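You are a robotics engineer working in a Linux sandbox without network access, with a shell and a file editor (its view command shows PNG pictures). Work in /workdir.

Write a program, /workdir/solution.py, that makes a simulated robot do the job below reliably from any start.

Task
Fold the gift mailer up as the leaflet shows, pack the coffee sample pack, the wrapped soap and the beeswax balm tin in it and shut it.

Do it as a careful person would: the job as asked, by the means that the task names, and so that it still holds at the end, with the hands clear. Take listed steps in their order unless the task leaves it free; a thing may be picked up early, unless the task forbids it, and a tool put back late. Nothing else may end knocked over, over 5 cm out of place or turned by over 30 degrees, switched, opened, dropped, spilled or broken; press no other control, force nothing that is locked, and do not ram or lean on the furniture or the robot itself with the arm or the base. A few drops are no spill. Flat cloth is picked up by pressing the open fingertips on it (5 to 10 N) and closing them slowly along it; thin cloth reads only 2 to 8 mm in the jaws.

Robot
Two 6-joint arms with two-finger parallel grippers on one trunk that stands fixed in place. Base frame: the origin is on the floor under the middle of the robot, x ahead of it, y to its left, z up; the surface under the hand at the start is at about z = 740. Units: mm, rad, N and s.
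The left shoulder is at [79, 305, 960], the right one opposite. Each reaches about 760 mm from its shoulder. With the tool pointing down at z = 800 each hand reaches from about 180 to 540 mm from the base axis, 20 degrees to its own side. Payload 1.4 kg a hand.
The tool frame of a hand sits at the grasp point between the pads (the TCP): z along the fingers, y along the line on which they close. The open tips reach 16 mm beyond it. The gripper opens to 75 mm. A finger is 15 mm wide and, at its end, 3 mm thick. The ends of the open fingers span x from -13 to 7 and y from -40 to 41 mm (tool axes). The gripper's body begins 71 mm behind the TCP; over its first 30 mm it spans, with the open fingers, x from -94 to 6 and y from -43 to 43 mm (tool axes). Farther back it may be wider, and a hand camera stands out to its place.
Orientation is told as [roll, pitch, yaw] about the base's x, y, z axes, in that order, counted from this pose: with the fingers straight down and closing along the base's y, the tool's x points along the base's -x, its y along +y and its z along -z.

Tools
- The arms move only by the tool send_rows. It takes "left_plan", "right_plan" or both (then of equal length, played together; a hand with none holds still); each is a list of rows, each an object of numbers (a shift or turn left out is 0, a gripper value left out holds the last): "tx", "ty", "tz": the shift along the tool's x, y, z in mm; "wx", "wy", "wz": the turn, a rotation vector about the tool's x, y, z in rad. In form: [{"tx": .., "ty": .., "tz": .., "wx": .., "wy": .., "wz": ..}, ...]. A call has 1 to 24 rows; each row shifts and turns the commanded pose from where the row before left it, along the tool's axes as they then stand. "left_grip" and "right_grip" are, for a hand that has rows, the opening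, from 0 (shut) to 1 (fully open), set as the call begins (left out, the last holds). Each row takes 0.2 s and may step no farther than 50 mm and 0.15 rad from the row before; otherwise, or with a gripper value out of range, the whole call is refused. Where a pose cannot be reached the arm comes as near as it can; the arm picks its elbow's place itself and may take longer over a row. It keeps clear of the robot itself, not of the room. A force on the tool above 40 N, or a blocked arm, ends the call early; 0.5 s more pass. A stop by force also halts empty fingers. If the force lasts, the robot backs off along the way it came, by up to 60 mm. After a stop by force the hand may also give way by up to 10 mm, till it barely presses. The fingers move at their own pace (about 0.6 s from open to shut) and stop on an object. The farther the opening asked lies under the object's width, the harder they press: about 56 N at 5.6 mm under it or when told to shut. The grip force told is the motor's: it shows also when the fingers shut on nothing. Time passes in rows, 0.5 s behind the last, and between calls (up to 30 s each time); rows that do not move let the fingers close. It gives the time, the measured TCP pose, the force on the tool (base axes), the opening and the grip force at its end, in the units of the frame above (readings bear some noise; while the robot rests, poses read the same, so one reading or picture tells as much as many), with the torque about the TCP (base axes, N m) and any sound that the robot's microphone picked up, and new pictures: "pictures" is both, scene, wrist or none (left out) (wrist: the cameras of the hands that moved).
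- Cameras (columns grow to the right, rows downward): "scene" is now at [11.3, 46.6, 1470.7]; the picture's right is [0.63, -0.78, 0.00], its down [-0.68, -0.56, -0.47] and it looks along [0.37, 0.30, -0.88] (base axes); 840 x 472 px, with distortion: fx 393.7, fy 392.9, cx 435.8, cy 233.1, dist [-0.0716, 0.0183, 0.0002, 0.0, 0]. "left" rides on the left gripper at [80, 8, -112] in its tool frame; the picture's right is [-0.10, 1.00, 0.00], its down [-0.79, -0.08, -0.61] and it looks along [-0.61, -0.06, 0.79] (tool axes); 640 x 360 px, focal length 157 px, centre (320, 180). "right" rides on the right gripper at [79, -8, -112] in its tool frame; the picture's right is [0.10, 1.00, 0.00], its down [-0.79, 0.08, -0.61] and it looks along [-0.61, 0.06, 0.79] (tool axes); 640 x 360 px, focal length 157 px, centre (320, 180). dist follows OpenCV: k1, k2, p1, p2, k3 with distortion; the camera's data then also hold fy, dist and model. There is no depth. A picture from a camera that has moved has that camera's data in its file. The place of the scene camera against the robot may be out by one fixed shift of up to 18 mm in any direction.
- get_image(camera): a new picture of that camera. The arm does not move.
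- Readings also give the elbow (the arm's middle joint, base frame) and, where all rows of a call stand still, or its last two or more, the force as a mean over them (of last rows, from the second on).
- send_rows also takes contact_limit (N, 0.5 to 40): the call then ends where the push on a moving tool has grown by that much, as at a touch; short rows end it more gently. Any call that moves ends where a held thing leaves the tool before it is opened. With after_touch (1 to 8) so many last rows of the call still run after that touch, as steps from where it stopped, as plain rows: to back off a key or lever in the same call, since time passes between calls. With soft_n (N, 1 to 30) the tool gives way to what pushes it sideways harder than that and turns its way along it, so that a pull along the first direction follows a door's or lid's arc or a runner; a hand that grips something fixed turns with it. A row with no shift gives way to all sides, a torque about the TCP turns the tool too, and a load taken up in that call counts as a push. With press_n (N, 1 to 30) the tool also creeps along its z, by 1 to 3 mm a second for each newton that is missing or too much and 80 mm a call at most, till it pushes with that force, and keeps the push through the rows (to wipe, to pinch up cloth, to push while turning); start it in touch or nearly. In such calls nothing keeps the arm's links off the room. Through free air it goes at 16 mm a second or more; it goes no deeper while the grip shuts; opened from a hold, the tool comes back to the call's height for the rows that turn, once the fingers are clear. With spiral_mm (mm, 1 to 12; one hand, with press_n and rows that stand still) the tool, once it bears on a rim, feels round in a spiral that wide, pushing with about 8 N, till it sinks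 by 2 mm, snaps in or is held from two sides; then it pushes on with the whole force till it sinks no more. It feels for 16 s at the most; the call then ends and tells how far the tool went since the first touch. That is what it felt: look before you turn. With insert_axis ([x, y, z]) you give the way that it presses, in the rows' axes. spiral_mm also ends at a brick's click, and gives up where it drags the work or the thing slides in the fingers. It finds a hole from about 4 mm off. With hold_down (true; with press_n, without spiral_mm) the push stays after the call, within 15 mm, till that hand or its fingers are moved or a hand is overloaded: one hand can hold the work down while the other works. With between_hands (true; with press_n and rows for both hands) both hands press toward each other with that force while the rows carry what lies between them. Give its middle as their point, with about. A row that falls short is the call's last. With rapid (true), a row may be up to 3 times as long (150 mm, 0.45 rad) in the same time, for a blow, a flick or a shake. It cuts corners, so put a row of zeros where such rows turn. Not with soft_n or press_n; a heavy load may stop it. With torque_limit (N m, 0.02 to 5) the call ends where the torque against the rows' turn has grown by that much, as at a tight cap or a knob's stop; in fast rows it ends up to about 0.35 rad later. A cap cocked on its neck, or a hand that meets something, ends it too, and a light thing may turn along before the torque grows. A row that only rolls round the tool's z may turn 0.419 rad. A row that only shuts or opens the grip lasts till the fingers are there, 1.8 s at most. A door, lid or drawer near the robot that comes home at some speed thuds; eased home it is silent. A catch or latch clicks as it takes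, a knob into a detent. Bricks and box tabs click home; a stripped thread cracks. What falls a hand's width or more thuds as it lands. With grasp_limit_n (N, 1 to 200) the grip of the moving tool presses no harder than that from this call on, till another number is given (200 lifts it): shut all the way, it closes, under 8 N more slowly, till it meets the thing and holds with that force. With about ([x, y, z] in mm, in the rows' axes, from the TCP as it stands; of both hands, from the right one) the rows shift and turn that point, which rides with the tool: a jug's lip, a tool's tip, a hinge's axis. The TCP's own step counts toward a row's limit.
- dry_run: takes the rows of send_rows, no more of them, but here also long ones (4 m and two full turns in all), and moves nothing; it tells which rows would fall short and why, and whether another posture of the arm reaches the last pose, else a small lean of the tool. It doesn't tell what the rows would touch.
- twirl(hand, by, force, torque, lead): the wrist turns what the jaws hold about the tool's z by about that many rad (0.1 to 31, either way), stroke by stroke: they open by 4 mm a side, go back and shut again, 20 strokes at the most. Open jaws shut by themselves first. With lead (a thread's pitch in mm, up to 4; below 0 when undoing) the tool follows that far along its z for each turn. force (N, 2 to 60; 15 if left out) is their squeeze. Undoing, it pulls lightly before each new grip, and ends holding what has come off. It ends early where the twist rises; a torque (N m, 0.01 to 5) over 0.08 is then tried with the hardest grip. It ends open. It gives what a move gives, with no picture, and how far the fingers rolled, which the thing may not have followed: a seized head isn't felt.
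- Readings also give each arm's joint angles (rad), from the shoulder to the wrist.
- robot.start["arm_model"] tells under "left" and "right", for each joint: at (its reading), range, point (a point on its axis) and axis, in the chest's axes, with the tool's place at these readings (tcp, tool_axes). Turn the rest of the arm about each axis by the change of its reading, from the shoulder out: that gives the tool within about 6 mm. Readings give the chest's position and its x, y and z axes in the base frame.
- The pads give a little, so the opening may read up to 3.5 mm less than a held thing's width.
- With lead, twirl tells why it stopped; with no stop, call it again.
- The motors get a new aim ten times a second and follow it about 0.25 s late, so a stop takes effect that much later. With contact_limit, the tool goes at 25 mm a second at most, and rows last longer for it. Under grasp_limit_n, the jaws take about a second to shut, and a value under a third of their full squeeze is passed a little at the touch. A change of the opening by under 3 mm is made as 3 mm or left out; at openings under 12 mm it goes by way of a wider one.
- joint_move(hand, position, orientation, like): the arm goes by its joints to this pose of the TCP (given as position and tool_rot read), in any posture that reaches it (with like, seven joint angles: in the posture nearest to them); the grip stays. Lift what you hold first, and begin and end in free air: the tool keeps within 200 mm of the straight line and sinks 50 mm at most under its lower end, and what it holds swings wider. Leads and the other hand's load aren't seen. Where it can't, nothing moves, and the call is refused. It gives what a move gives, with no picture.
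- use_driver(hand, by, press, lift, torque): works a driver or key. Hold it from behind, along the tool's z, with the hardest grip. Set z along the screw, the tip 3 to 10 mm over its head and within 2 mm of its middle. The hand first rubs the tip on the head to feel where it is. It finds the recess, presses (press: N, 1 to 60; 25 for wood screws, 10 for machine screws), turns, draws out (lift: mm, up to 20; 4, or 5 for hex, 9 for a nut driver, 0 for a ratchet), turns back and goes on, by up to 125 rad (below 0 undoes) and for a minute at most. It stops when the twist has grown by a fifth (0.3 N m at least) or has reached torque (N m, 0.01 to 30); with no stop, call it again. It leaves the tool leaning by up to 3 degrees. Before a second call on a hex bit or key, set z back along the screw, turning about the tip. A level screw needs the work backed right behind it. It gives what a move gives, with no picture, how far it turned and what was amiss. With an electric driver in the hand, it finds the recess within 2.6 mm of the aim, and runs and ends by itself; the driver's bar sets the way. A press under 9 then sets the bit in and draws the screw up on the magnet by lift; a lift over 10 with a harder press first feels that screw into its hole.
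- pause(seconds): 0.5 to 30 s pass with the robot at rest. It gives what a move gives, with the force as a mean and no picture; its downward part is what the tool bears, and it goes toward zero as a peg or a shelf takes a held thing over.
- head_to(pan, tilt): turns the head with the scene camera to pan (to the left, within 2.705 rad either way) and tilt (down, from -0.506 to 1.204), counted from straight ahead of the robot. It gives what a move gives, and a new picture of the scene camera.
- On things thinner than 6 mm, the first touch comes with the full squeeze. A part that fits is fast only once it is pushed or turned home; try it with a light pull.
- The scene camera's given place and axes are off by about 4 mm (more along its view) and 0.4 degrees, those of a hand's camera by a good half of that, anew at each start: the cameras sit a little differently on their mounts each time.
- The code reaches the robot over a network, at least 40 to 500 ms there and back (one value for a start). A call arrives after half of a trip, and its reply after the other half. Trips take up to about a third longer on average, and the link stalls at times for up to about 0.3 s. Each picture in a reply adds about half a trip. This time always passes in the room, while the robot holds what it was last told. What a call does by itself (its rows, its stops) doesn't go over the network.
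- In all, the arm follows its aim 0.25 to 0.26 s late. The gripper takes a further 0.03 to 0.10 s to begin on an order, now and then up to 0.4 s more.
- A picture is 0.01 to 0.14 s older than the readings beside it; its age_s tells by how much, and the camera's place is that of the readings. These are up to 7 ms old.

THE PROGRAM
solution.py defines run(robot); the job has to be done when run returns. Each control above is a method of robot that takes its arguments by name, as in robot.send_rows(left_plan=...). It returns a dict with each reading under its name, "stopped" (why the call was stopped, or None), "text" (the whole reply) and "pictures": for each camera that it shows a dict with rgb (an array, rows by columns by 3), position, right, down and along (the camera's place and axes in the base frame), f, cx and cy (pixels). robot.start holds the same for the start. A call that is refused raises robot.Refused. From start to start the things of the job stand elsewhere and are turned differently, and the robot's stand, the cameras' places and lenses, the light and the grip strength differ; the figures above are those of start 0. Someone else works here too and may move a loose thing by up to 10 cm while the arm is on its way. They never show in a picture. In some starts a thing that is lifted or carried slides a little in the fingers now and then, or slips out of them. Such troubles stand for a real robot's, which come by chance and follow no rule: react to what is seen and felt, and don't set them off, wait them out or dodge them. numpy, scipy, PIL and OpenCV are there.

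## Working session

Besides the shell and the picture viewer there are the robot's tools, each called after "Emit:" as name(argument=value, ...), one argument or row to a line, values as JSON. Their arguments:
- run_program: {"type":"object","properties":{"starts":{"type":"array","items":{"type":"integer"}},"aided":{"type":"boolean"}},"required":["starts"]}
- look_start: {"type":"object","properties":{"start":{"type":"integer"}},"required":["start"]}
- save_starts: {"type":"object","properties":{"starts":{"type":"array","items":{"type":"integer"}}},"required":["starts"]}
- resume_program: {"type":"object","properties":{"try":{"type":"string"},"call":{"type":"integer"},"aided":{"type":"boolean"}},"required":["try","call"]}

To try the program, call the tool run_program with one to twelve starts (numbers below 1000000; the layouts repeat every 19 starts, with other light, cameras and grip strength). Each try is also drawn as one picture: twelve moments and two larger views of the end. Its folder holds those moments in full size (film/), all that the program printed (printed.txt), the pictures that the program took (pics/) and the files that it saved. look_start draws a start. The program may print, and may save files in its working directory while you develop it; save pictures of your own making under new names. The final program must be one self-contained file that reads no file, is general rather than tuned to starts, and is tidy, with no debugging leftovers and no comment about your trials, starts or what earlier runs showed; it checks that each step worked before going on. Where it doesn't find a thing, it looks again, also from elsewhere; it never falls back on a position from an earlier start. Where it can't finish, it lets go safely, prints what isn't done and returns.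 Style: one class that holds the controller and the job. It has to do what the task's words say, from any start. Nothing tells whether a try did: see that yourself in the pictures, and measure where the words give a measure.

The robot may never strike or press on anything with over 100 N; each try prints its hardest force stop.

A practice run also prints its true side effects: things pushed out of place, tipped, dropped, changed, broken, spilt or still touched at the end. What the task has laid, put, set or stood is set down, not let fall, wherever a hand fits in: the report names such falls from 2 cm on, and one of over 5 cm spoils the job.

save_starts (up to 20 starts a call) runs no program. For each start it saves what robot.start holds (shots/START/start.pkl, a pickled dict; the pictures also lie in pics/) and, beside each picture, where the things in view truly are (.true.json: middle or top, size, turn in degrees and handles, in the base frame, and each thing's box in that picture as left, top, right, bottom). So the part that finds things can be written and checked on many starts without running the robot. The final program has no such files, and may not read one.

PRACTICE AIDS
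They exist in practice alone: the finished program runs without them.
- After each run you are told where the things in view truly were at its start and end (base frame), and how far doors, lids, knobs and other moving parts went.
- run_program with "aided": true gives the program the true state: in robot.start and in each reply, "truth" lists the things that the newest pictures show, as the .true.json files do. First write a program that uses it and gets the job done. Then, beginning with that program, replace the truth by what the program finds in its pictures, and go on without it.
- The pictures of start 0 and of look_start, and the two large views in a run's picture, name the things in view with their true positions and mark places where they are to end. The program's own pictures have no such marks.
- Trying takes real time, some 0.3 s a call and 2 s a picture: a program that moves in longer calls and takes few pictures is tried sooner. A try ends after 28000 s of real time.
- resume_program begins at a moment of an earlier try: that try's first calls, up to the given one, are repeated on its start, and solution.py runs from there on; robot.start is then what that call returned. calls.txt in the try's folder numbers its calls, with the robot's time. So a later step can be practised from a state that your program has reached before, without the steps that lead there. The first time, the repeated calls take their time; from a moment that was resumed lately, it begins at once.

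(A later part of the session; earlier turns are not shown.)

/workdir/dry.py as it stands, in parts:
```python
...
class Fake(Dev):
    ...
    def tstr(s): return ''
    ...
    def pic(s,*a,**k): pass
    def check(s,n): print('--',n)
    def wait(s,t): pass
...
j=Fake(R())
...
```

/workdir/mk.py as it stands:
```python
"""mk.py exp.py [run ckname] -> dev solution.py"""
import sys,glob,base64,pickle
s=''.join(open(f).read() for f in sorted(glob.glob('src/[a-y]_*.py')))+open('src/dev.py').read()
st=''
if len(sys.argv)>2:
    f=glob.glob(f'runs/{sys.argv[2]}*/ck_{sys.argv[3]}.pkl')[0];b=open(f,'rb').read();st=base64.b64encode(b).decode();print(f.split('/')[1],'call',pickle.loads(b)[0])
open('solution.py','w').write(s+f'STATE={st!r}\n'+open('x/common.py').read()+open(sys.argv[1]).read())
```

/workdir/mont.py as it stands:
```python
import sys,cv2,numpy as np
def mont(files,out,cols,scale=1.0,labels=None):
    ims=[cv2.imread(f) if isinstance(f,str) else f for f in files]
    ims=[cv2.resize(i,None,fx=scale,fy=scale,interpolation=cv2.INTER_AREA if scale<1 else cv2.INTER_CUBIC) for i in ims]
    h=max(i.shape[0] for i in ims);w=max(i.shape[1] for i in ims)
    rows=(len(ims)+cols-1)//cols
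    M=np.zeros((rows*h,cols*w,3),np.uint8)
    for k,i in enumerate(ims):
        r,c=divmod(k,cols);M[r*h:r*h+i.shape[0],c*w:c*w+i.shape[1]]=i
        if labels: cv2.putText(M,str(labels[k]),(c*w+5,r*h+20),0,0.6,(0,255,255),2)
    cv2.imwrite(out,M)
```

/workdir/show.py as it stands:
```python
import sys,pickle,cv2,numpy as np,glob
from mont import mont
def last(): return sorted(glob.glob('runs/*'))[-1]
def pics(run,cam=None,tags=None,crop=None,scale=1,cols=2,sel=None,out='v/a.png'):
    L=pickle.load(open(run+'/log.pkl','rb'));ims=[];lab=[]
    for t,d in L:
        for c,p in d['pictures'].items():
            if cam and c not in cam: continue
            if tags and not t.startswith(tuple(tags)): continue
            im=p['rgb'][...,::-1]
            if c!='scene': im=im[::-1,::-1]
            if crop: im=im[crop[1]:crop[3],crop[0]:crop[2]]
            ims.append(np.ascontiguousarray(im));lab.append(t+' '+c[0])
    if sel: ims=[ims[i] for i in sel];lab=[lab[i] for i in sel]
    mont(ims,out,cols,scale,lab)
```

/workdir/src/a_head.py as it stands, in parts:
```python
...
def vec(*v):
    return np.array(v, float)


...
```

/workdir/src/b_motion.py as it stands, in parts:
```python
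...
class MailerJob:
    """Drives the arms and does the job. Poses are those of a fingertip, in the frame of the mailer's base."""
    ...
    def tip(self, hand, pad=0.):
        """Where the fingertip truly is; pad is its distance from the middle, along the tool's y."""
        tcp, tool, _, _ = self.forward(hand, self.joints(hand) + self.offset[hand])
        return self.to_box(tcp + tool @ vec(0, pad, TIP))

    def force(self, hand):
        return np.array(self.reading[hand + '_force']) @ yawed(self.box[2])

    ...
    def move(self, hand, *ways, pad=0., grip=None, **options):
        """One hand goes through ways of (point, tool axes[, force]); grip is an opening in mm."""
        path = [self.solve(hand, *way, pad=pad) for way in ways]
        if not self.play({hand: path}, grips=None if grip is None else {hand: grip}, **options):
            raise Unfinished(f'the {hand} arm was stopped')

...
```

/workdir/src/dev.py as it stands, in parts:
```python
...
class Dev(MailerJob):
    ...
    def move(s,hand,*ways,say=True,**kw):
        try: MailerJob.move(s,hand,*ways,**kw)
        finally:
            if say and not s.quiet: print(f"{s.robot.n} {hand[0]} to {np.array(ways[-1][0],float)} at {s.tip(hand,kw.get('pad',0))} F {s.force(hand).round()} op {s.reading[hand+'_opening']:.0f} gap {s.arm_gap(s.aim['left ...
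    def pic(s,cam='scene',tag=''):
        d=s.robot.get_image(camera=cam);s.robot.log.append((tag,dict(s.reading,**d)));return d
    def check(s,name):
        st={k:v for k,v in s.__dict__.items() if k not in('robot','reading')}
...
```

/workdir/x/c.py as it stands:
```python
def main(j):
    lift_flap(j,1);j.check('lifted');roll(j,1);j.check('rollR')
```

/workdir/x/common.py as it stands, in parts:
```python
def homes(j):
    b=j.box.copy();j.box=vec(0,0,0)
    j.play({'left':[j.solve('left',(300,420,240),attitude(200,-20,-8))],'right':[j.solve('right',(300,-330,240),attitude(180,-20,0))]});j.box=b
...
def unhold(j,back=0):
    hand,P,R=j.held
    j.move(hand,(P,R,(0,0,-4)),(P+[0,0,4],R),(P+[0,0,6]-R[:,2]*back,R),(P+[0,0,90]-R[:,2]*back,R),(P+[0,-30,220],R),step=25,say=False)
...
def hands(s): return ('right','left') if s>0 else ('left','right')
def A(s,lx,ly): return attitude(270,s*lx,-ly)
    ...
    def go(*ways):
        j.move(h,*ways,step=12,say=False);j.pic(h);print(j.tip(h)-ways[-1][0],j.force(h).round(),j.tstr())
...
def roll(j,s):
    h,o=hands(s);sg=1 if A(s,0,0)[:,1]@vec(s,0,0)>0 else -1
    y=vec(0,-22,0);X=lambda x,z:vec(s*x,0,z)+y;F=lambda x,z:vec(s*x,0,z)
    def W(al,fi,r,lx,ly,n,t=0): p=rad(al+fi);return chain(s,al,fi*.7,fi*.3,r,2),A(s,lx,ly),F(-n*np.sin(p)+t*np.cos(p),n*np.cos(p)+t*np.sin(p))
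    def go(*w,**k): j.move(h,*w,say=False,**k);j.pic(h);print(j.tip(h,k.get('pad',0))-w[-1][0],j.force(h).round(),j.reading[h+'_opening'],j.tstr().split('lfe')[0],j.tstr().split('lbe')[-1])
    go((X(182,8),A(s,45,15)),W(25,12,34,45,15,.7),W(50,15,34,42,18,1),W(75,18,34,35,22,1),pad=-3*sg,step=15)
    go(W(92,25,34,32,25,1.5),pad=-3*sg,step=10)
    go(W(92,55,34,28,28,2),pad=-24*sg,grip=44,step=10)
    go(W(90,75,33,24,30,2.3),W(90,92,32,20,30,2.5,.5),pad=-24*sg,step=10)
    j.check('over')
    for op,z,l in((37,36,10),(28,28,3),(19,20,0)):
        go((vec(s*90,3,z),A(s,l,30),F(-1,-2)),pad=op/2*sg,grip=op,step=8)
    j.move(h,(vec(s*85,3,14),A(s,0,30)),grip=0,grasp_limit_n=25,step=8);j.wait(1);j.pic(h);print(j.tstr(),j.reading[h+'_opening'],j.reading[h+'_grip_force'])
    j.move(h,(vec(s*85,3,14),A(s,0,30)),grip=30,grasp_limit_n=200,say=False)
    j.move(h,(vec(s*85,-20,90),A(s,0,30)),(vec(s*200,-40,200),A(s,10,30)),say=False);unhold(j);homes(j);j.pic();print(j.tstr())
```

View /workdir/runs/046_start17/film.png

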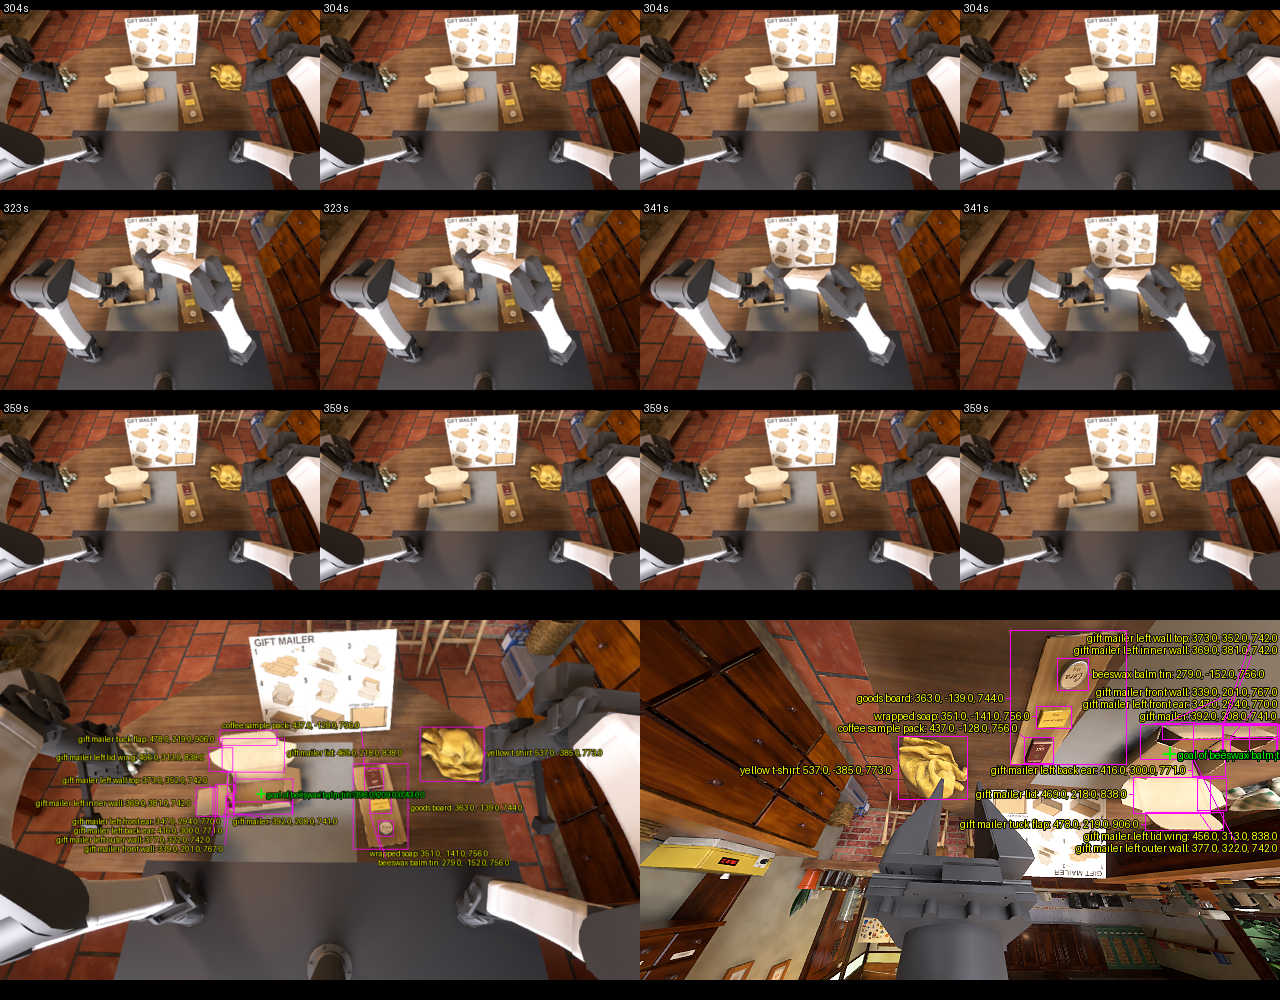

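```bash
cd /workdir; python - <<'E'
s=open('show.py').read()
s=s.replace("    L=pickle.load(open(run+'/log.pkl','rb'))","    run=run if '/' in run else glob.glob(f'runs/{run}*')[0]\n    L=pickle.load(open(run+'/log.pkl','rb'))")
open('show.py','w').write(s)
E
python -c "
from show import *
pics('046',['right'],crop=(170,100,470,360),scale=1.4,cols=3,sel=[2,3,4,5,6,7,8,9])"; cat runs/046_start17/calls.txt | tail -32 | cut -c1-200
```

```text
123 308.9 s send_rows
124 311.8 s send_rows
125 316.6 s send_rows
126 319.4 s send_rows
127 322.6 s send_rows
128 322.8 s get_image
129 325.7 s pause
130 327.6 s send_rows
131 329.2 s send_rows
132 329.5 s get_image
133 333.2 s send_rows
134 333.4 s get_image
135 335.1 s send_rows
136 335.4 s get_image
137 337.0 s send_rows
138 337.3 s get_image
139 339.0 s send_rows
140 339.2 s get_image
141 340.7 s send_rows
142 340.9 s get_image
143 342.2 s send_rows
144 342.4 s get_image
145 343.7 s send_rows
146 344.0 s get_image
147 345.8 s send_rows
148 347.5 s pause
149 347.7 s get_image
150 349.4 s send_rows
151 351.6 s send_rows
152 355.3 s send_rows
153 358.4 s send_rows
154 358.6 s get_image
```

View /workdir/v/a.png

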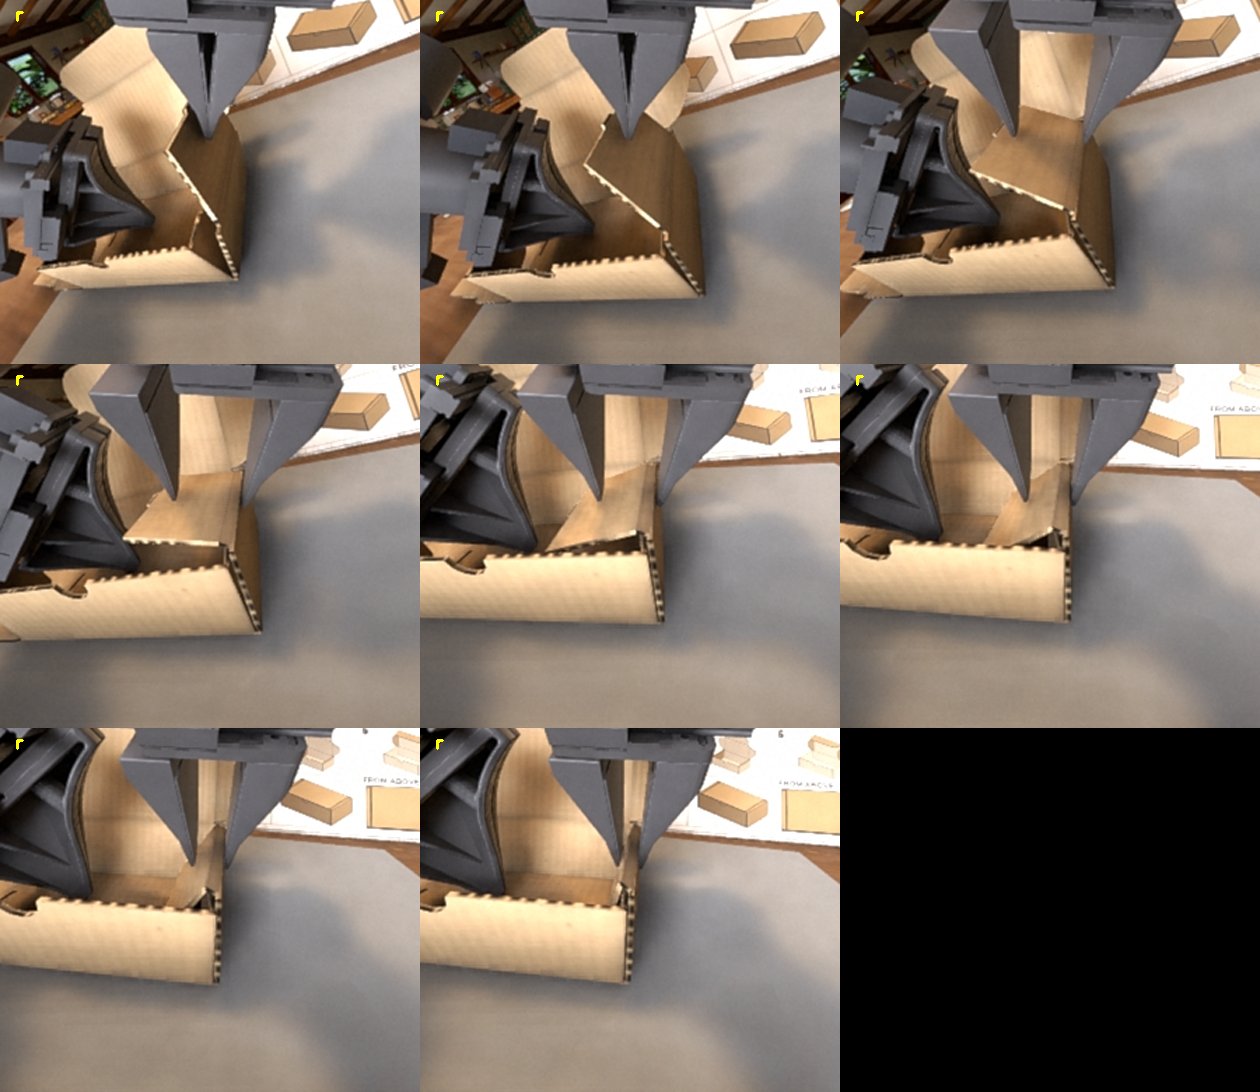

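```bash
cd /workdir; python - <<'E'
s=open('x/common.py').read()
a=s.index("    go((X(182,8),A(s,45,15))")
new='''    go((X(182,8),A(s,45,15)),W(25,12,36,45,15,.7),W(50,15,38,42,18,1),W(75,18,38,35,22,1.2),W(92,25,38,32,25,2),pad=-3*sg,step=15)
    go(W(92,55,39,28,28,2.7),pad=-28*sg,grip=52,step=10)
    go(W(91,75,39,24,30,3.5),W(91,92,38,20,30,4,.5),pad=-28*sg,step=10)
    j.check('over')
    for op,z,l in((43,34,10),(34,24,3),(24,17,0),(17,14,0)):
        go((vec(s*90,3,z),A(s,l,30),F(-1,-5.5)),pad=op/2*sg,grip=op,step=8)
    j.move(h,(vec(s*85,3,14),A(s,0,30),F(0,-4)),grip=0,grasp_limit_n=25,step=8);j.wait(1);j.pic(h);print(j.tstr(),j.reading[h+'_opening'],j.reading[h+'_grip_force'])
    j.move(h,(vec(s*85,3,14),A(s,0,30)),grip=30,grasp_limit_n=200,say=False)
    j.move(h,(vec(s*85,-20,90),A(s,0,30)),say=False);j.pic(h);print(j.tstr());j.move(h,(vec(s*200,-40,200),A(s,10,30)),say=False);unhold(j);homes(j);j.pic();print(j.tstr())
'''
open('x/common.py','w').write(s[:a]+new)
open('x/c.py','w').write("def main(j):\n    roll(j,1);j.check('rollR')\n")
E
python mk.py x/c.py 046 lifted; python dry.py
```

```text
046_start17 call 132
-- over
HIT ['left'] [array([-29., -31., 235.])] (-1, 'left front ear:body', 0, np.float64(0.0))
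-- rollR
```

Emit:
resume_program(
  try="046_start17",
  call=132,
  aided=true,
)

```text
start 17: the program ran to its end; ended at 345 s after 13 calls; force stops 0; side effects: parcel box right side is still touched; parcel box right inner is still touched; picture: runs/047_start17/film.png
truly, at the start (base frame, mm): gift mailer middle [367.0, 133.0, 741.0], turned -81.0 degrees; coffee sample pack middle [437.0, -128.0, 756.0], turned -81.0 degrees; gift mailer inside top [371.0, 134.0, 743.0], turned -81.0 degrees; wrapped soap middle [351.0, -141.0, 756.0], turned -81.0 degrees; beeswax balm tin middle [279.0, -152.0, 756.0], turned -81.0 degrees; goods board middle [363.0, -139.0, 744.0], turned -81.0 degrees; gift mailer front wall middle [293.0, 122.0, 741.0], turned to 0.0 degrees (shut 90.0, open 0.0); gift mailer right inner wall middle [393.0, -39.0, 741.0], turned to 0.0 degrees (shut 90.0, open 0.0); gift mailer right front ear middle [310.0, 17.0, 741.0], turned to -0.0 degrees (shut 90.0, open 0.0); gift mailer right wall top middle [389.0, -10.0, 741.0], turned to -0.0 degrees (shut 90.0, open 0.0); gift mailer left front ear middle [278.0, 227.0, 741.0], turned to -0.0 degrees (shut 90.0, open 0.0); gift mailer right outer wall middle [384.0, 19.0, 741.0], turned to -0.0 degrees (shut 90.0, open 0.0); gift mailer left outer wall middle [349.0, 247.0, 741.0], turned to -0.0 degrees (shut 90.0, open 0.0); gift mailer left wall top middle [345.0, 276.0, 741.0], turned to -0.0 degrees (shut 90.0, open 0.0); gift mailer back wall middle [442.0, 144.0, 741.0], turned to -0.0 degrees (shut 90.0, open 0.0); gift mailer right back ear middle [456.0, 39.0, 741.0], turned to 0.0 degrees (shut 90.0, open 0.0)
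truly, at the end (base frame, mm): gift mailer middle [393.0, 208.0, 742.0], turned -83.0 degrees; coffee sample pack middle [437.0, -128.0, 756.0], turned -81.0 degrees; gift mailer inside top [397.0, 209.0, 743.0], turned -83.0 degrees; gift mailer right inner wall middle [403.0, 131.0, 774.0], turned to 112.6 degrees (shut 90.0, open 0.0); gift mailer right outer wall middle [404.0, 121.0, 769.0], turned to 89.5 degrees (shut 90.0, open 0.0); gift mailer right front ear middle [372.0, 120.0, 770.0], turned to 89.3 degrees (shut 90.0, open 0.0); gift mailer right wall top middle [404.0, 123.0, 797.0], turned to 57.3 degrees (shut 90.0, open 0.0); gift mailer right back ear middle [439.0, 129.0, 772.0], turned to 89.3 degrees (shut 90.0, open 0.0); gift mailer back wall middle [449.0, 216.0, 767.0], turned to 73.7 degrees (shut 90.0, open 0.0); gift mailer front wall middle [340.0, 201.0, 768.0], turned to 81.0 degrees (shut 90.0, open 0.0); gift mailer left back ear middle [417.0, 300.0, 771.0], turned to 82.8 degrees (shut 90.0, open 0.0); gift mailer left front ear middle [348.0, 294.0, 769.0], turned to 74.3 degrees (shut 90.0, open 0.0); gift mailer left outer wall middle [378.0, 322.0, 742.0], turned to 0.2 degrees (shut 90.0, open 0.0); gift mailer lid middle [470.0, 219.0, 838.0], turned to -0.6 degrees (shut 90.0, open 0.0); gift mailer right lid wing middle [482.0, 123.0, 839.0], turned to 0.0 degrees (shut 90.0, open 0.0); gift mailer left wall top middle [374.0, 352.0, 742.0], turned to 0.0 degrees (shut 90.0, open 0.0)
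truly, parts that move: gift mailer front wall turns from 90 (shut) to 0 (open) degrees: 0 at the start, 0 to 81.8 on the way, 81 at the end; gift mailer right inner wall turns from 90 (shut) to 0 (open) degrees: 0 at the start, 0 to 112.6 on the way, 112.6 at the end; gift mailer right front ear turns from 90 (shut) to 0 (open) degrees: -0 at the start, -0 to 102 on the way, 89.3 at the end; gift mailer right wall top turns from 90 (shut) to 0 (open) degrees: -0 at the start, -0 to 74.7 on the way, 57.3 at the end; gift mailer left front ear turns from 90 (shut) to 0 (open) degrees: -0 at the start, -0 to 74.3 on the way, 74.3 at the end; gift mailer right outer wall turns from 90 (shut) to 0 (open) degrees: -0 at the start, -0 to 92 on the way, 89.5 at the end; gift mailer left outer wall turns from 90 (shut) to 0 (open) degrees: -0 at the start, -0 to 0.2 on the way, 0.2 at the end; gift mailer left wall top turns from 90 (shut) to 0 (open) degrees: -0 at the start, -0 to -0 on the way, 0 at the end
[-0.5 -1.2  0.2] [0. 1. 1.] 0.0 box 392,208,-83 fw=81 bw=73  =83 rfe=93 rbe=92 row=91 rwt=15 riw=11
[-3.7 -3.1  5.7] [-0.  0.  3.] 51.5 box 392,208,-83 fw=81 bw=73  =83 rfe=101 rbe=96 row=92 rwt=39 riw=14
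[ 1.9 -3.6 -4.2] [ 1. -2.  2.] 51.5 box 392,208,-83 fw=81 bw=73  =83 rfe=88 rbe=88 row=86 rwt=75 riw=28
checkpoint over 138 box 392,208,-83 fw=81 bw=73 lfe=74 lbe=83 rfe=88 rbe=88 row=86 rwt=75 riw=28
[ 0.4 -4.8 -8.9] [ 6. -4.  2.] 42.8 box 392,208,-83 fw=81 bw=73  =83 rfe=89 rbe=91 row=88 rwt=68 riw=62
[-0.4 -5.8 -7.2] [ 4. -3.  2.] 33.8 box 392,208,-83 fw=81 bw=73  =83 rfe=89 rbe=89 row=88 rwt=64 riw=85
[-1.1 -5.9 -1.1] [ 7. -5.  6.] 24.5 box 392,208,-83 fw=81 bw=73  =83 rfe=89 rbe=89 row=89 rwt=59 riw=100
!! ['stopped in row 1 (right hand): the held thing left the tool; the commanded pose is now the measured one']
UNFINISHED the right arm was stopped
```

```bash
cd /workdir; python - <<'E'
s=open('src/dev.py').read()
s=s.replace("        try: MailerJob.move(s,hand,*ways,**kw)\n","""        try:
            try: MailerJob.move(s,hand,*ways,**kw)
            except Unfinished:
                if 'left the tool' not in s.reading['text']: raise
                MailerJob.move(s,hand,ways[-1],**kw)
""")
open('src/dev.py','w').write(s)
s=open('x/common.py').read()
a=s.index("    j.check('over')")
new='''    j.check('over');roll2(j,s)
def roll2(j,s):
    h,o=hands(s);sg=1 if A(s,0,0)[:,1]@vec(s,0,0)>0 else -1;F=lambda x,z:vec(s*x,0,z)
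    def go(*w,**k): j.move(h,*w,say=False,**k);j.pic(h);print(j.tip(h,k.get('pad',0))-w[-1][0],j.force(h).round(),j.reading[h+'_opening'],j.tstr().split('lfe')[0],j.tstr().split('lbe')[-1])
    for op,z,l in((40,34,8),(26,18,0)):
        go((vec(s*90,3,z),A(s,l,30),F(-1,-5.5)),pad=op/2*sg,grip=op,step=8)
    j.move(h,(vec(s*85,3,14),A(s,0,30),F(0,-4)),grip=0,grasp_limit_n=25,step=8);j.wait(1);j.pic(h);print(j.tstr(),j.reading[h+'_opening'],j.reading[h+'_grip_force'])
    j.check('pinched')
    j.move(h,(vec(s*85,3,14),A(s,0,30)),grip=30,grasp_limit_n=200,say=False)
    j.move(h,(vec(s*85,-20,90),A(s,0,30)),say=False);j.pic(h);print(j.tstr());j.move(h,(vec(s*200,-40,200),A(s,10,30)),say=False);unhold(j);homes(j);j.pic();print(j.tstr())
'''
open('x/common.py','w').write(s[:a]+new)
open('x/c.py','w').write("def main(j):\n    roll2(j,1);j.check('rollR')\n")
E
python mk.py x/c.py 047 over; python dry.py
```

```text
047_start17 call 138
-- pinched
HIT ['left'] [array([-29., -31., 235.])] (-1, 'left front ear:body', 0, np.float64(0.0))
-- rollR
```

Emit:
resume_program(
  try="047_start17",
  call=138,
  aided=true,
)

```text
start 17: the program ran to its end; ended at 360 s after 15 calls; force stops 0; side effects: none; picture: runs/048_start17/film.png
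truly, at the start (base frame, mm): gift mailer middle [367.0, 133.0, 741.0], turned -81.0 degrees; coffee sample pack middle [437.0, -128.0, 756.0], turned -81.0 degrees; gift mailer inside top [371.0, 134.0, 743.0], turned -81.0 degrees; wrapped soap middle [351.0, -141.0, 756.0], turned -81.0 degrees; beeswax balm tin middle [279.0, -152.0, 756.0], turned -81.0 degrees; goods board middle [363.0, -139.0, 744.0], turned -81.0 degrees; gift mailer front wall middle [293.0, 122.0, 741.0], turned to 0.0 degrees (shut 90.0, open 0.0); gift mailer right inner wall middle [393.0, -39.0, 741.0], turned to 0.0 degrees (shut 90.0, open 0.0); gift mailer right front ear middle [310.0, 17.0, 741.0], turned to -0.0 degrees (shut 90.0, open 0.0); gift mailer right wall top middle [389.0, -10.0, 741.0], turned to -0.0 degrees (shut 90.0, open 0.0); gift mailer left front ear middle [278.0, 227.0, 741.0], turned to -0.0 degrees (shut 90.0, open 0.0); gift mailer right outer wall middle [384.0, 19.0, 741.0], turned to -0.0 degrees (shut 90.0, open 0.0); gift mailer left outer wall middle [349.0, 247.0, 741.0], turned to -0.0 degrees (shut 90.0, open 0.0); gift mailer left wall top middle [345.0, 276.0, 741.0], turned to -0.0 degrees (shut 90.0, open 0.0); gift mailer back wall middle [442.0, 144.0, 741.0], turned to -0.0 degrees (shut 90.0, open 0.0); gift mailer right back ear middle [456.0, 39.0, 741.0], turned to 0.0 degrees (shut 90.0, open 0.0)
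truly, at the end (base frame, mm): gift mailer middle [388.0, 198.0, 741.0], turned -84.0 degrees; coffee sample pack middle [437.0, -128.0, 756.0], turned -81.0 degrees; gift mailer inside top [392.0, 198.0, 743.0], turned -84.0 degrees; wrapped soap middle [351.0, -141.0, 756.0], turned -81.0 degrees; beeswax balm tin middle [279.0, -152.0, 756.0], turned -81.0 degrees; gift mailer left lid wing middle [455.0, 302.0, 838.0], turned to 0.1 degrees (shut 90.0, open 0.0); gift mailer left front ear middle [346.0, 284.0, 769.0], turned to 74.3 degrees (shut 90.0, open 0.0); gift mailer left inner wall middle [370.0, 371.0, 743.0], turned to -0.0 degrees (shut 90.0, open 0.0); gift mailer left wall top middle [373.0, 342.0, 742.0], turned to 0.0 degrees (shut 90.0, open 0.0); gift mailer left back ear middle [415.0, 289.0, 771.0], turned to 82.6 degrees (shut 90.0, open 0.0); gift mailer left outer wall middle [376.0, 312.0, 742.0], turned to 0.9 degrees (shut 90.0, open 0.0); gift mailer tuck flap middle [474.0, 207.0, 906.0], turned to 26.3 degrees (shut 90.0, open 0.0); gift mailer lid middle [465.0, 206.0, 838.0], turned to -0.5 degrees (shut 90.0, open 0.0); gift mailer front wall middle [336.0, 192.0, 767.0], turned to 81.0 degrees (shut 90.0, open 0.0); goods board middle [363.0, -139.0, 744.0], turned -81.0 degrees; yellow t-shirt middle [537.0, -385.0, 773.0], its own corners (two of the hem, then the upper outer ends) [[540.0, -451.0, 741.0], [542.0, -395.0, 741.0], [635.0, -357.0, 741.0], [459.0, -443.0, 746.0]], the middle of its top edge [543.0, -303.0, 742.0], 20% lying open
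truly, parts that move: gift mailer front wall turns from 90 (shut) to 0 (open) degrees: 0 at the start, 0 to 81.8 on the way, 81 at the end; gift mailer right inner wall turns from 90 (shut) to 0 (open) degrees: 0 at the start, 0 to 121.4 on the way, 66.5 at the end; gift mailer right front ear turns from 90 (shut) to 0 (open) degrees: -0 at the start, -0 to 102 on the way, 83.7 at the end; gift mailer right wall top turns from 90 (shut) to 0 (open) degrees: -0 at the start, -0 to 74.7 on the way, 37 at the end; gift mailer left front ear turns from 90 (shut) to 0 (open) degrees: -0 at the start, -0 to 74.3 on the way, 74.3 at the end; gift mailer right outer wall turns from 90 (shut) to 0 (open) degrees: -0 at the start, -0 to 92 on the way, 50.7 at the end; gift mailer left outer wall turns from 90 (shut) to 0 (open) degrees: -0 at the start, -0 to 0.9 on the way, 0.9 at the end; gift mailer left wall top turns from 90 (shut) to 0 (open) degrees: -0 at the start, -0 to -0 on the way, 0 at the end
[-0.2 -3.8 -5.8] [ 3. -2.  2.] 39.6 box 392,208,-83 fw=81 bw=73  =83 rfe=89 rbe=92 row=89 rwt=68 riw=62
!! ['stopped in row 3 (right hand): the held thing left the tool; the commanded pose is now the measured one']
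[-1.2 -3.4 -4.2] [ 2. -0.  4.] 25.9 box 393,208,-83 fw=81 bw=74  =83 rfe=89 rbe=89 row=89 rwt=58 riw=101
144 r to [85.  3. 14.] at [81.4  0.2 11.3] F [2. 0. 3.] op 14 gap 23 box 392,210,-83 fw=81 bw=74 lfe=74 lbe=83 rfe=89 rbe=90 row=90 rwt=58 riw=115
box 392,211,-83 fw=81 bw=74 lfe=74 lbe=83 rfe=90 rbe=90 row=90 rwt=58 riw=121 8.3 33.6
checkpoint pinched 146 box 392,211,-83 fw=81 bw=74 lfe=74 lbe=83 rfe=90 rbe=90 row=90 rwt=58 riw=121
box 389,197,-84 fw=81 bw=74 lfe=74 lbe=83 rfe=84 rbe=83 row=51 rwt=37 riw=66
box 388,198,-84 fw=81 tf=26 lfe=74 lbe=83
checkpoint rollR 153 box 388,198,-84 fw=81 tf=26 lfe=74 lbe=83
```

```bash
cd /workdir; cat > x/c.py <<'E'
def main(j):
    s=1;h,o=hands(s);F=lambda x,z:vec(s*x,0,z)
    def go(*w,**k): j.move(h,*w,say=False,**k);j.pic(h);print(j.tip(h),j.force(h).round(),j.reading[h+'_opening'],j.reading[h+'_grip_force'],j.tstr().split('lfe')[0],j.tstr().split('lbe')[-1])
    P=vec(s*82,0,12);R=A(s,0,30)
    go((P,R),grip=0,grasp_limit_n=8,step=8)
    for n in (8,14,20,26): go((P,R,F(0,-n)),step=8)
    go((P,R),step=8)
    j.move(h,(P,R),grip=24,grasp_limit_n=200,say=False);j.pic(h);print(j.tstr())
E
python mk.py x/c.py 048 pinched; python dry.py
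```

```text
048_start17 call 146
GUARD ['right'] [array([122.5, -48.5, -51.5])] arm -4 platform 63
GUARD ['right'] [array([141.8, -70.9, -74. ])] arm -7 platform 51
GUARD ['right'] [array([161.9, -94.1, -93.6])] arm -7 platform 39
GUARD ['right'] [array([82., -0., 12.])] arm -7 platform 39
```

Emit:
resume_program(
  try="048_start17",
  call=146,
  aided=true,
)

```text
start 17: the program ran to its end; ended at 354 s after 5 calls; force stops 0; side effects: parcel box right side is still touched; parcel box right inner is still touched; picture: runs/049_start17/film.png
truly, at the start (base frame, mm): gift mailer middle [367.0, 133.0, 741.0], turned -81.0 degrees; coffee sample pack middle [437.0, -128.0, 756.0], turned -81.0 degrees; gift mailer inside top [371.0, 134.0, 743.0], turned -81.0 degrees; wrapped soap middle [351.0, -141.0, 756.0], turned -81.0 degrees; beeswax balm tin middle [279.0, -152.0, 756.0], turned -81.0 degrees; goods board middle [363.0, -139.0, 744.0], turned -81.0 degrees; gift mailer front wall middle [293.0, 122.0, 741.0], turned to 0.0 degrees (shut 90.0, open 0.0); gift mailer right inner wall middle [393.0, -39.0, 741.0], turned to 0.0 degrees (shut 90.0, open 0.0); gift mailer right front ear middle [310.0, 17.0, 741.0], turned to -0.0 degrees (shut 90.0, open 0.0); gift mailer right wall top middle [389.0, -10.0, 741.0], turned to -0.0 degrees (shut 90.0, open 0.0); gift mailer left front ear middle [278.0, 227.0, 741.0], turned to -0.0 degrees (shut 90.0, open 0.0); gift mailer right outer wall middle [384.0, 19.0, 741.0], turned to -0.0 degrees (shut 90.0, open 0.0); gift mailer left outer wall middle [349.0, 247.0, 741.0], turned to -0.0 degrees (shut 90.0, open 0.0); gift mailer left wall top middle [345.0, 276.0, 741.0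], turned to -0.0 degrees (shut 90.0, open 0.0); gift mailer back wall middle [442.0, 144.0, 741.0], turned to -0.0 degrees (shut 90.0, open 0.0); gift mailer right back ear middle [456.0, 39.0, 741.0], turned to 0.0 degrees (shut 90.0, open 0.0)
truly, at the end (base frame, mm): gift mailer middle [391.0, 210.0, 742.0], turned -83.0 degrees; coffee sample pack middle [437.0, -128.0, 756.0], turned -81.0 degrees; gift mailer inside top [395.0, 211.0, 743.0], turned -83.0 degrees; beeswax balm tin middle [279.0, -152.0, 756.0], turned -81.0 degrees; gift mailer right outer wall middle [402.0, 123.0, 768.0], turned to 90.4 degrees (shut 90.0, open 0.0); gift mailer right inner wall middle [401.0, 129.0, 772.0], turned to 121.6 degrees (shut 90.0, open 0.0); gift mailer right front ear middle [370.0, 122.0, 770.0], turned to 89.8 degrees (shut 90.0, open 0.0); gift mailer right wall top middle [402.0, 126.0, 796.0], turned to 57.8 degrees (shut 90.0, open 0.0); gift mailer back wall middle [447.0, 217.0, 767.0], turned to 75.6 degrees (shut 90.0, open 0.0); gift mailer front wall middle [339.0, 204.0, 767.0], turned to 81.0 degrees (shut 90.0, open 0.0); gift mailer left back ear middle [416.0, 301.0, 771.0], turned to 82.7 degrees (shut 90.0, open 0.0); gift mailer left front ear middle [348.0, 296.0, 770.0], turned to 74.3 degrees (shut 90.0, open 0.0); gift mailer left outer wall middle [378.0, 324.0, 742.0], turned to 0.0 degrees (shut 90.0, open 0.0); gift mailer lid middle [465.0, 219.0, 839.0], turned to -0.6 degrees (shut 90.0, open 0.0); gift mailer right lid wing middle [477.0, 124.0, 839.0], turned to 0.0 degrees (shut 90.0, open 0.0); gift mailer left wall top middle [374.0, 354.0, 742.0], turned to 0.0 degrees (shut 90.0, open 0.0)
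truly, parts that move: gift mailer front wall turns from 90 (shut) to 0 (open) degrees: 0 at the start, 0 to 81 on the way, 81 at the end; gift mailer right inner wall turns from 90 (shut) to 0 (open) degrees: 0 at the start, 0 to 121.6 on the way, 121.6 at the end; gift mailer right front ear turns from 90 (shut) to 0 (open) degrees: -0 at the start, -0 to 89.8 on the way, 89.8 at the end; gift mailer right wall top turns from 90 (shut) to 0 (open) degrees: -0 at the start, -0 to 74.7 on the way, 57.8 at the end; gift mailer left front ear turns from 90 (shut) to 0 (open) degrees: -0 at the start, -0 to 74.3 on the way, 74.3 at the end; gift mailer right outer wall turns from 90 (shut) to 0 (open) degrees: -0 at the start, -0 to 90.4 on the way, 90.4 at the end; gift mailer left outer wall turns from 90 (shut) to 0 (open) degrees: -0 at the start, -0 to 0.2 on the way, 0 at the end; gift mailer left wall top turns from 90 (shut) to 0 (open) degrees: -0 at the start, -0 to -0 on the way, 0 at the end
[81.9  0.3 12.5] [ 1. -2. -0.] 8.3 34.1 box 392,211,-83 fw=81 bw=74  =83 rfe=90 row=90 rwt=58 riw=122
[82.2 -2.9 10.4] [-2.  2.  8.] 8.3 33.7 box 391,210,-83 fw=81 bw=75  =83 rfe=90 row=90 rwt=58 riw=122
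!! ['right hand out of reach, approached as far as the arm can: row 5 (row 5: the arm would meet the other arm; short by 7.0 mm and 0.017 rad)']
UNFINISHED the right arm was stopped
```

```bash
cd /workdir; python - <<'E'
s=open('x/common.py').read()
a=s.index("    go((X(182,8),A(s,45,15))")
new='''    go((X(182,8),A(s,45,15)),W(25,12,34,45,15,.7),W(50,15,32,42,18,1),W(75,18,30,35,22,1.3),W(92,25,28,32,25,2.5),pad=-3*sg,step=15)
    go(W(92,55,22,28,28,4),pad=-18*sg,grip=30,step=10)
    go(W(91,75,20,24,30,5),W(91,92,19,20,30,5.5,1),pad=-18*sg,step=10)
    j.check('over');roll2(j,s)
def roll2(j,s):
    h,o=hands(s);sg=1 if A(s,0,0)[:,1]@vec(s,0,0)>0 else -1;F=lambda x,z:vec(s*x,0,z)
    def go(*w,**k): j.move(h,*w,say=False,**k);j.pic(h);print(j.tip(h,k.get('pad',0))-w[-1][0],j.force(h).round(),j.reading[h+'_opening'],j.tstr().split('lfe')[0],j.tstr().split('lbe')[-1])
    for z,l,n in((36,12,6),(24,5,5.5),(14,0,5)):
        go((vec(s*90,3,z),A(s,l,30),F(-1,-n)),pad=15*sg,step=8)
    j.check('down')
    j.move(h,(vec(s*85,3,14),A(s,0,30),F(0,-4)),grip=0,grasp_limit_n=25,step=8);j.wait(1);j.pic(h);print(j.tstr(),j.reading[h+'_opening'],j.reading[h+'_grip_force'])
    j.check('pinched')
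    j.move(h,(vec(s*85,3,14),A(s,0,30)),grip=24,grasp_limit_n=200,say=False);j.pic(h);print(j.tstr())
'''
open('x/common.py','w').write(s[:a]+new)
open('x/c.py','w').write("def main(j):\n    roll(j,1)\n")
E
python mk.py x/c.py 046 lifted; python dry.py
```

```text
046_start17 call 132
-- over
-- down
-- pinched
```

Emit:
resume_program(
  try="046_start17",
  call=132,
  aided=true,
)

```text
start 17: the program ran to its end; ended at 349 s after 17 calls; force stops 0; side effects: parcel box is still touched; parcel box right side is still touched; parcel box right inner is still touched; picture: runs/050_start17/film.png
truly, at the start (base frame, mm): gift mailer middle [367.0, 133.0, 741.0], turned -81.0 degrees; coffee sample pack middle [437.0, -128.0, 756.0], turned -81.0 degrees; gift mailer inside top [371.0, 134.0, 743.0], turned -81.0 degrees; wrapped soap middle [351.0, -141.0, 756.0], turned -81.0 degrees; beeswax balm tin middle [279.0, -152.0, 756.0], turned -81.0 degrees; goods board middle [363.0, -139.0, 744.0], turned -81.0 degrees; gift mailer front wall middle [293.0, 122.0, 741.0], turned to 0.0 degrees (shut 90.0, open 0.0); gift mailer right inner wall middle [393.0, -39.0, 741.0], turned to 0.0 degrees (shut 90.0, open 0.0); gift mailer right front ear middle [310.0, 17.0, 741.0], turned to -0.0 degrees (shut 90.0, open 0.0); gift mailer right wall top middle [389.0, -10.0, 741.0], turned to -0.0 degrees (shut 90.0, open 0.0); gift mailer left front ear middle [278.0, 227.0, 741.0], turned to -0.0 degrees (shut 90.0, open 0.0); gift mailer right outer wall middle [384.0, 19.0, 741.0], turned to -0.0 degrees (shut 90.0, open 0.0); gift mailer left outer wall middle [349.0, 247.0, 741.0], turned to -0.0 degrees (shut 90.0, open 0.0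); gift mailer left wall top middle [345.0, 276.0, 741.0], turned to -0.0 degrees (shut 90.0, open 0.0); gift mailer back wall middle [442.0, 144.0, 741.0], turned to -0.0 degrees (shut 90.0, open 0.0); gift mailer right back ear middle [456.0, 39.0, 741.0], turned to 0.0 degrees (shut 90.0, open 0.0)
truly, at the end (base frame, mm): gift mailer middle [392.0, 208.0, 741.0], turned -83.0 degrees; coffee sample pack middle [437.0, -128.0, 756.0], turned -81.0 degrees; gift mailer inside top [396.0, 209.0, 743.0], turned -83.0 degrees; beeswax balm tin middle [279.0, -152.0, 756.0], turned -81.0 degrees; gift mailer right wall top middle [402.0, 128.0, 795.0], turned to 67.4 degrees (shut 90.0, open 0.0); gift mailer right inner wall middle [399.0, 156.0, 788.0], turned to 37.2 degrees (shut 90.0, open 0.0); gift mailer right outer wall middle [403.0, 123.0, 768.0], turned to 94.8 degrees (shut 90.0, open 0.0); gift mailer right front ear middle [365.0, 131.0, 769.0], turned to 125.2 degrees (shut 90.0, open 0.0); gift mailer back wall middle [447.0, 215.0, 767.0], turned to 74.4 degrees (shut 90.0, open 0.0); gift mailer front wall middle [338.0, 201.0, 767.0], turned to 79.5 degrees (shut 90.0, open 0.0); gift mailer left back ear middle [415.0, 300.0, 771.0], turned to 82.8 degrees (shut 90.0, open 0.0); gift mailer left front ear middle [347.0, 294.0, 770.0], turned to 74.3 degrees (shut 90.0, open 0.0); gift mailer right lid wing middle [480.0, 123.0, 839.0], turned to 0.0 degrees (shut 90.0, open 0.0); gift mailer left outer wall middle [377.0, 322.0, 742.0], turned to 0.0 degrees (shut 90.0, open 0.0); gift mailer lid middle [467.0, 218.0, 838.0], turned to -0.6 degrees (shut 90.0, open 0.0); gift mailer left wall top middle [373.0, 352.0, 742.0], turned to 0.0 degrees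 (shut 90.0, open 0.0)
truly, parts that move: gift mailer front wall turns from 90 (shut) to 0 (open) degrees: 0 at the start, 0 to 81.8 on the way, 79.5 at the end; gift mailer right inner wall turns from 90 (shut) to 0 (open) degrees: 0 at the start, 0 to 37.2 on the way, 37.2 at the end; gift mailer right front ear turns from 90 (shut) to 0 (open) degrees: -0 at the start, -0 to 131.4 on the way, 125.2 at the end; gift mailer right wall top turns from 90 (shut) to 0 (open) degrees: -0 at the start, -0 to 67.4 on the way, 67.4 at the end; gift mailer left front ear turns from 90 (shut) to 0 (open) degrees: -0 at the start, -0 to 74.3 on the way, 74.3 at the end; gift mailer right outer wall turns from 90 (shut) to 0 (open) degrees: -0 at the start, -0 to 95.4 on the way, 94.8 at the end; gift mailer left outer wall turns from 90 (shut) to 0 (open) degrees: -0 at the start, -0 to -0 on the way, 0 at the end; gift mailer left wall top turns from 90 (shut) to 0 (open) degrees: -0 at the start, -0 to -0 on the way, 0 at the end
[-0.7 -1.4  1.1] [ 2. -1.  1.] 0.0 box 392,208,-83 fw=81 bw=73  =83 rfe=96 rbe=93 row=91 rwt=14 riw=10
[-6.2 -2.6  6.1] [ 2. -1.  3.] 29.9 box 392,208,-83 fw=81 bw=73  =83 rfe=104 rbe=97 row=92 rwt=37 riw=13
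[-4.5 -2.2  6.8] [ 2. -3.  8.] 29.9 box 392,208,-83 fw=81 bw=73  =83 rfe=94 rbe=97 row=91 rwt=60 riw=14
checkpoint over 138 box 392,208,-83 fw=81 bw=73 lfe=74 lbe=83 rfe=94 rbe=97 row=91 rwt=60 riw=14
[-4.6 -2.6 17.3] [ 7. -6. 12.] 30.2 box 392,208,-83 fw=81 bw=74  =83 rfe=108 rbe=104 row=93 rwt=65 riw=16
[-6.6 -0.4 28.9] [ 9. -9. 15.] 30.2 box 392,208,-83 fw=80 bw=74  =83 rfe=122 rbe=108 row=94 rwt=65 riw=23
[-6.3  1.2 38.8] [ 5. -6. 15.] 30.2 box 392,208,-83 fw=80 bw=74  =83 rfe=130 rbe=111 row=95 rwt=66 riw=28
checkpoint down 144 box 392,208,-83 fw=80 bw=74 lfe=74 lbe=83 rfe=130 rbe=111 row=95 rwt=66 riw=28
145 r to [85.  3. 14.] at [76.9  5.1 53. ] F [ 6. -8. 15.] op 15 gap 31 box 392,208,-83 fw=80 bw=74 lfe=74 lbe=83 rfe=131 rbe=113 row=95 rwt=66 riw=37
box 392,208,-83 fw=80 bw=74 lfe=74 lbe=83 rfe=131 rbe=114 row=95 rwt=66 riw=37 14.4 21.6
checkpoint pinched 147 box 392,208,-83 fw=80 bw=74 lfe=74 lbe=83 rfe=131 rbe=114 row=95 rwt=66 riw=37
box 392,208,-83 fw=80 bw=74 lfe=74 lbe=83 rfe=125 rbe=112 row=95 rwt=67 riw=37
```

```bash
cd /workdir; python -c "
from show import *
pics('050',['right'],crop=(250,130,410,300),scale=2.4,cols=3,sel=[1,2,3,4,5,6])"
```

```text
(no output)
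```

View /workdir/v/a.png

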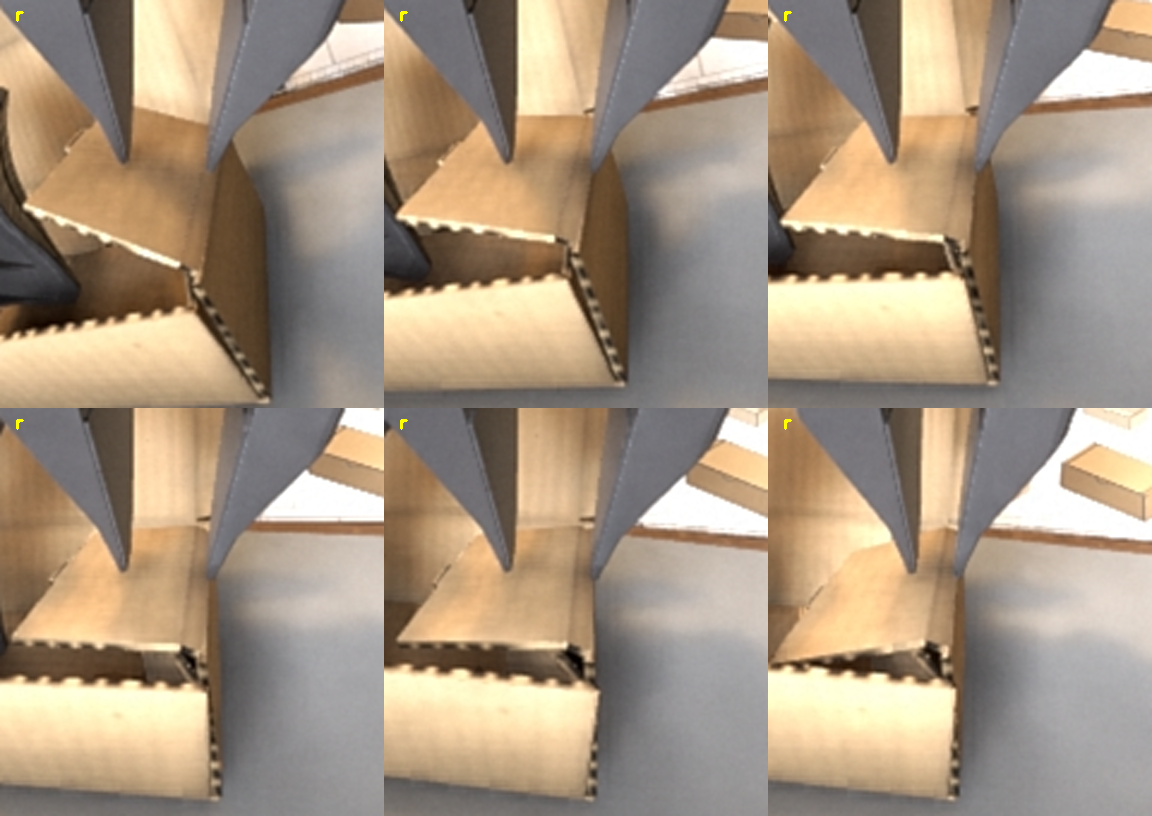

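```bash
cd /workdir; python - <<'E'
s=open('x/common.py').read()
a=s.index("    go(W(92,55,22,28,28,4)")
new='''    go(W(91,55,25,28,28,3.5),pad=-26*sg,grip=46,step=10)
    go(W(90,75,26,26,30,4.5,.5),W(90,92,28,22,30,4.5,1.5),pad=-26*sg,step=10)
    j.check('over');roll2(j,s)
def roll2(j,s):
    h,o=hands(s);sg=1 if A(s,0,0)[:,1]@vec(s,0,0)>0 else -1;F=lambda x,z:vec(s*x,0,z)
    def go(*w,**k): j.move(h,*w,say=False,**k);j.pic(h);print(j.tip(h,k.get('pad',0))-w[-1][0],j.force(h).round(),j.reading[h+'_opening'],j.tstr().split('lfe')[0],j.tstr().split('lbe')[-1])
    for op,x,z,l,n in((46,95,32,10,5),(39,92,23,3,5),(28,91,13,0,5)):
        go((vec(s*x,3,z),A(s,l,30),F(-1,-n)),pad=op/2*sg,grip=op,step=8)
    j.check('down')
    j.move(h,(vec(s*85,3,10),A(s,0,30),F(0,-5)),grip=0,grasp_limit_n=10,step=8);j.wait(1);j.pic(h);print(j.tstr(),j.reading[h+'_opening'],j.reading[h+'_grip_force'])
    j.check('pinched')
    j.move(h,(vec(s*85,3,14),A(s,0,30)),grip=24,grasp_limit_n=200,say=False);j.pic(h);print(j.tstr())
'''
open('x/common.py','w').write(s[:a]+new)
E
python mk.py x/c.py 046 lifted; python dry.py
```

```text
046_start17 call 132
-- over
-- down
-- pinched
```

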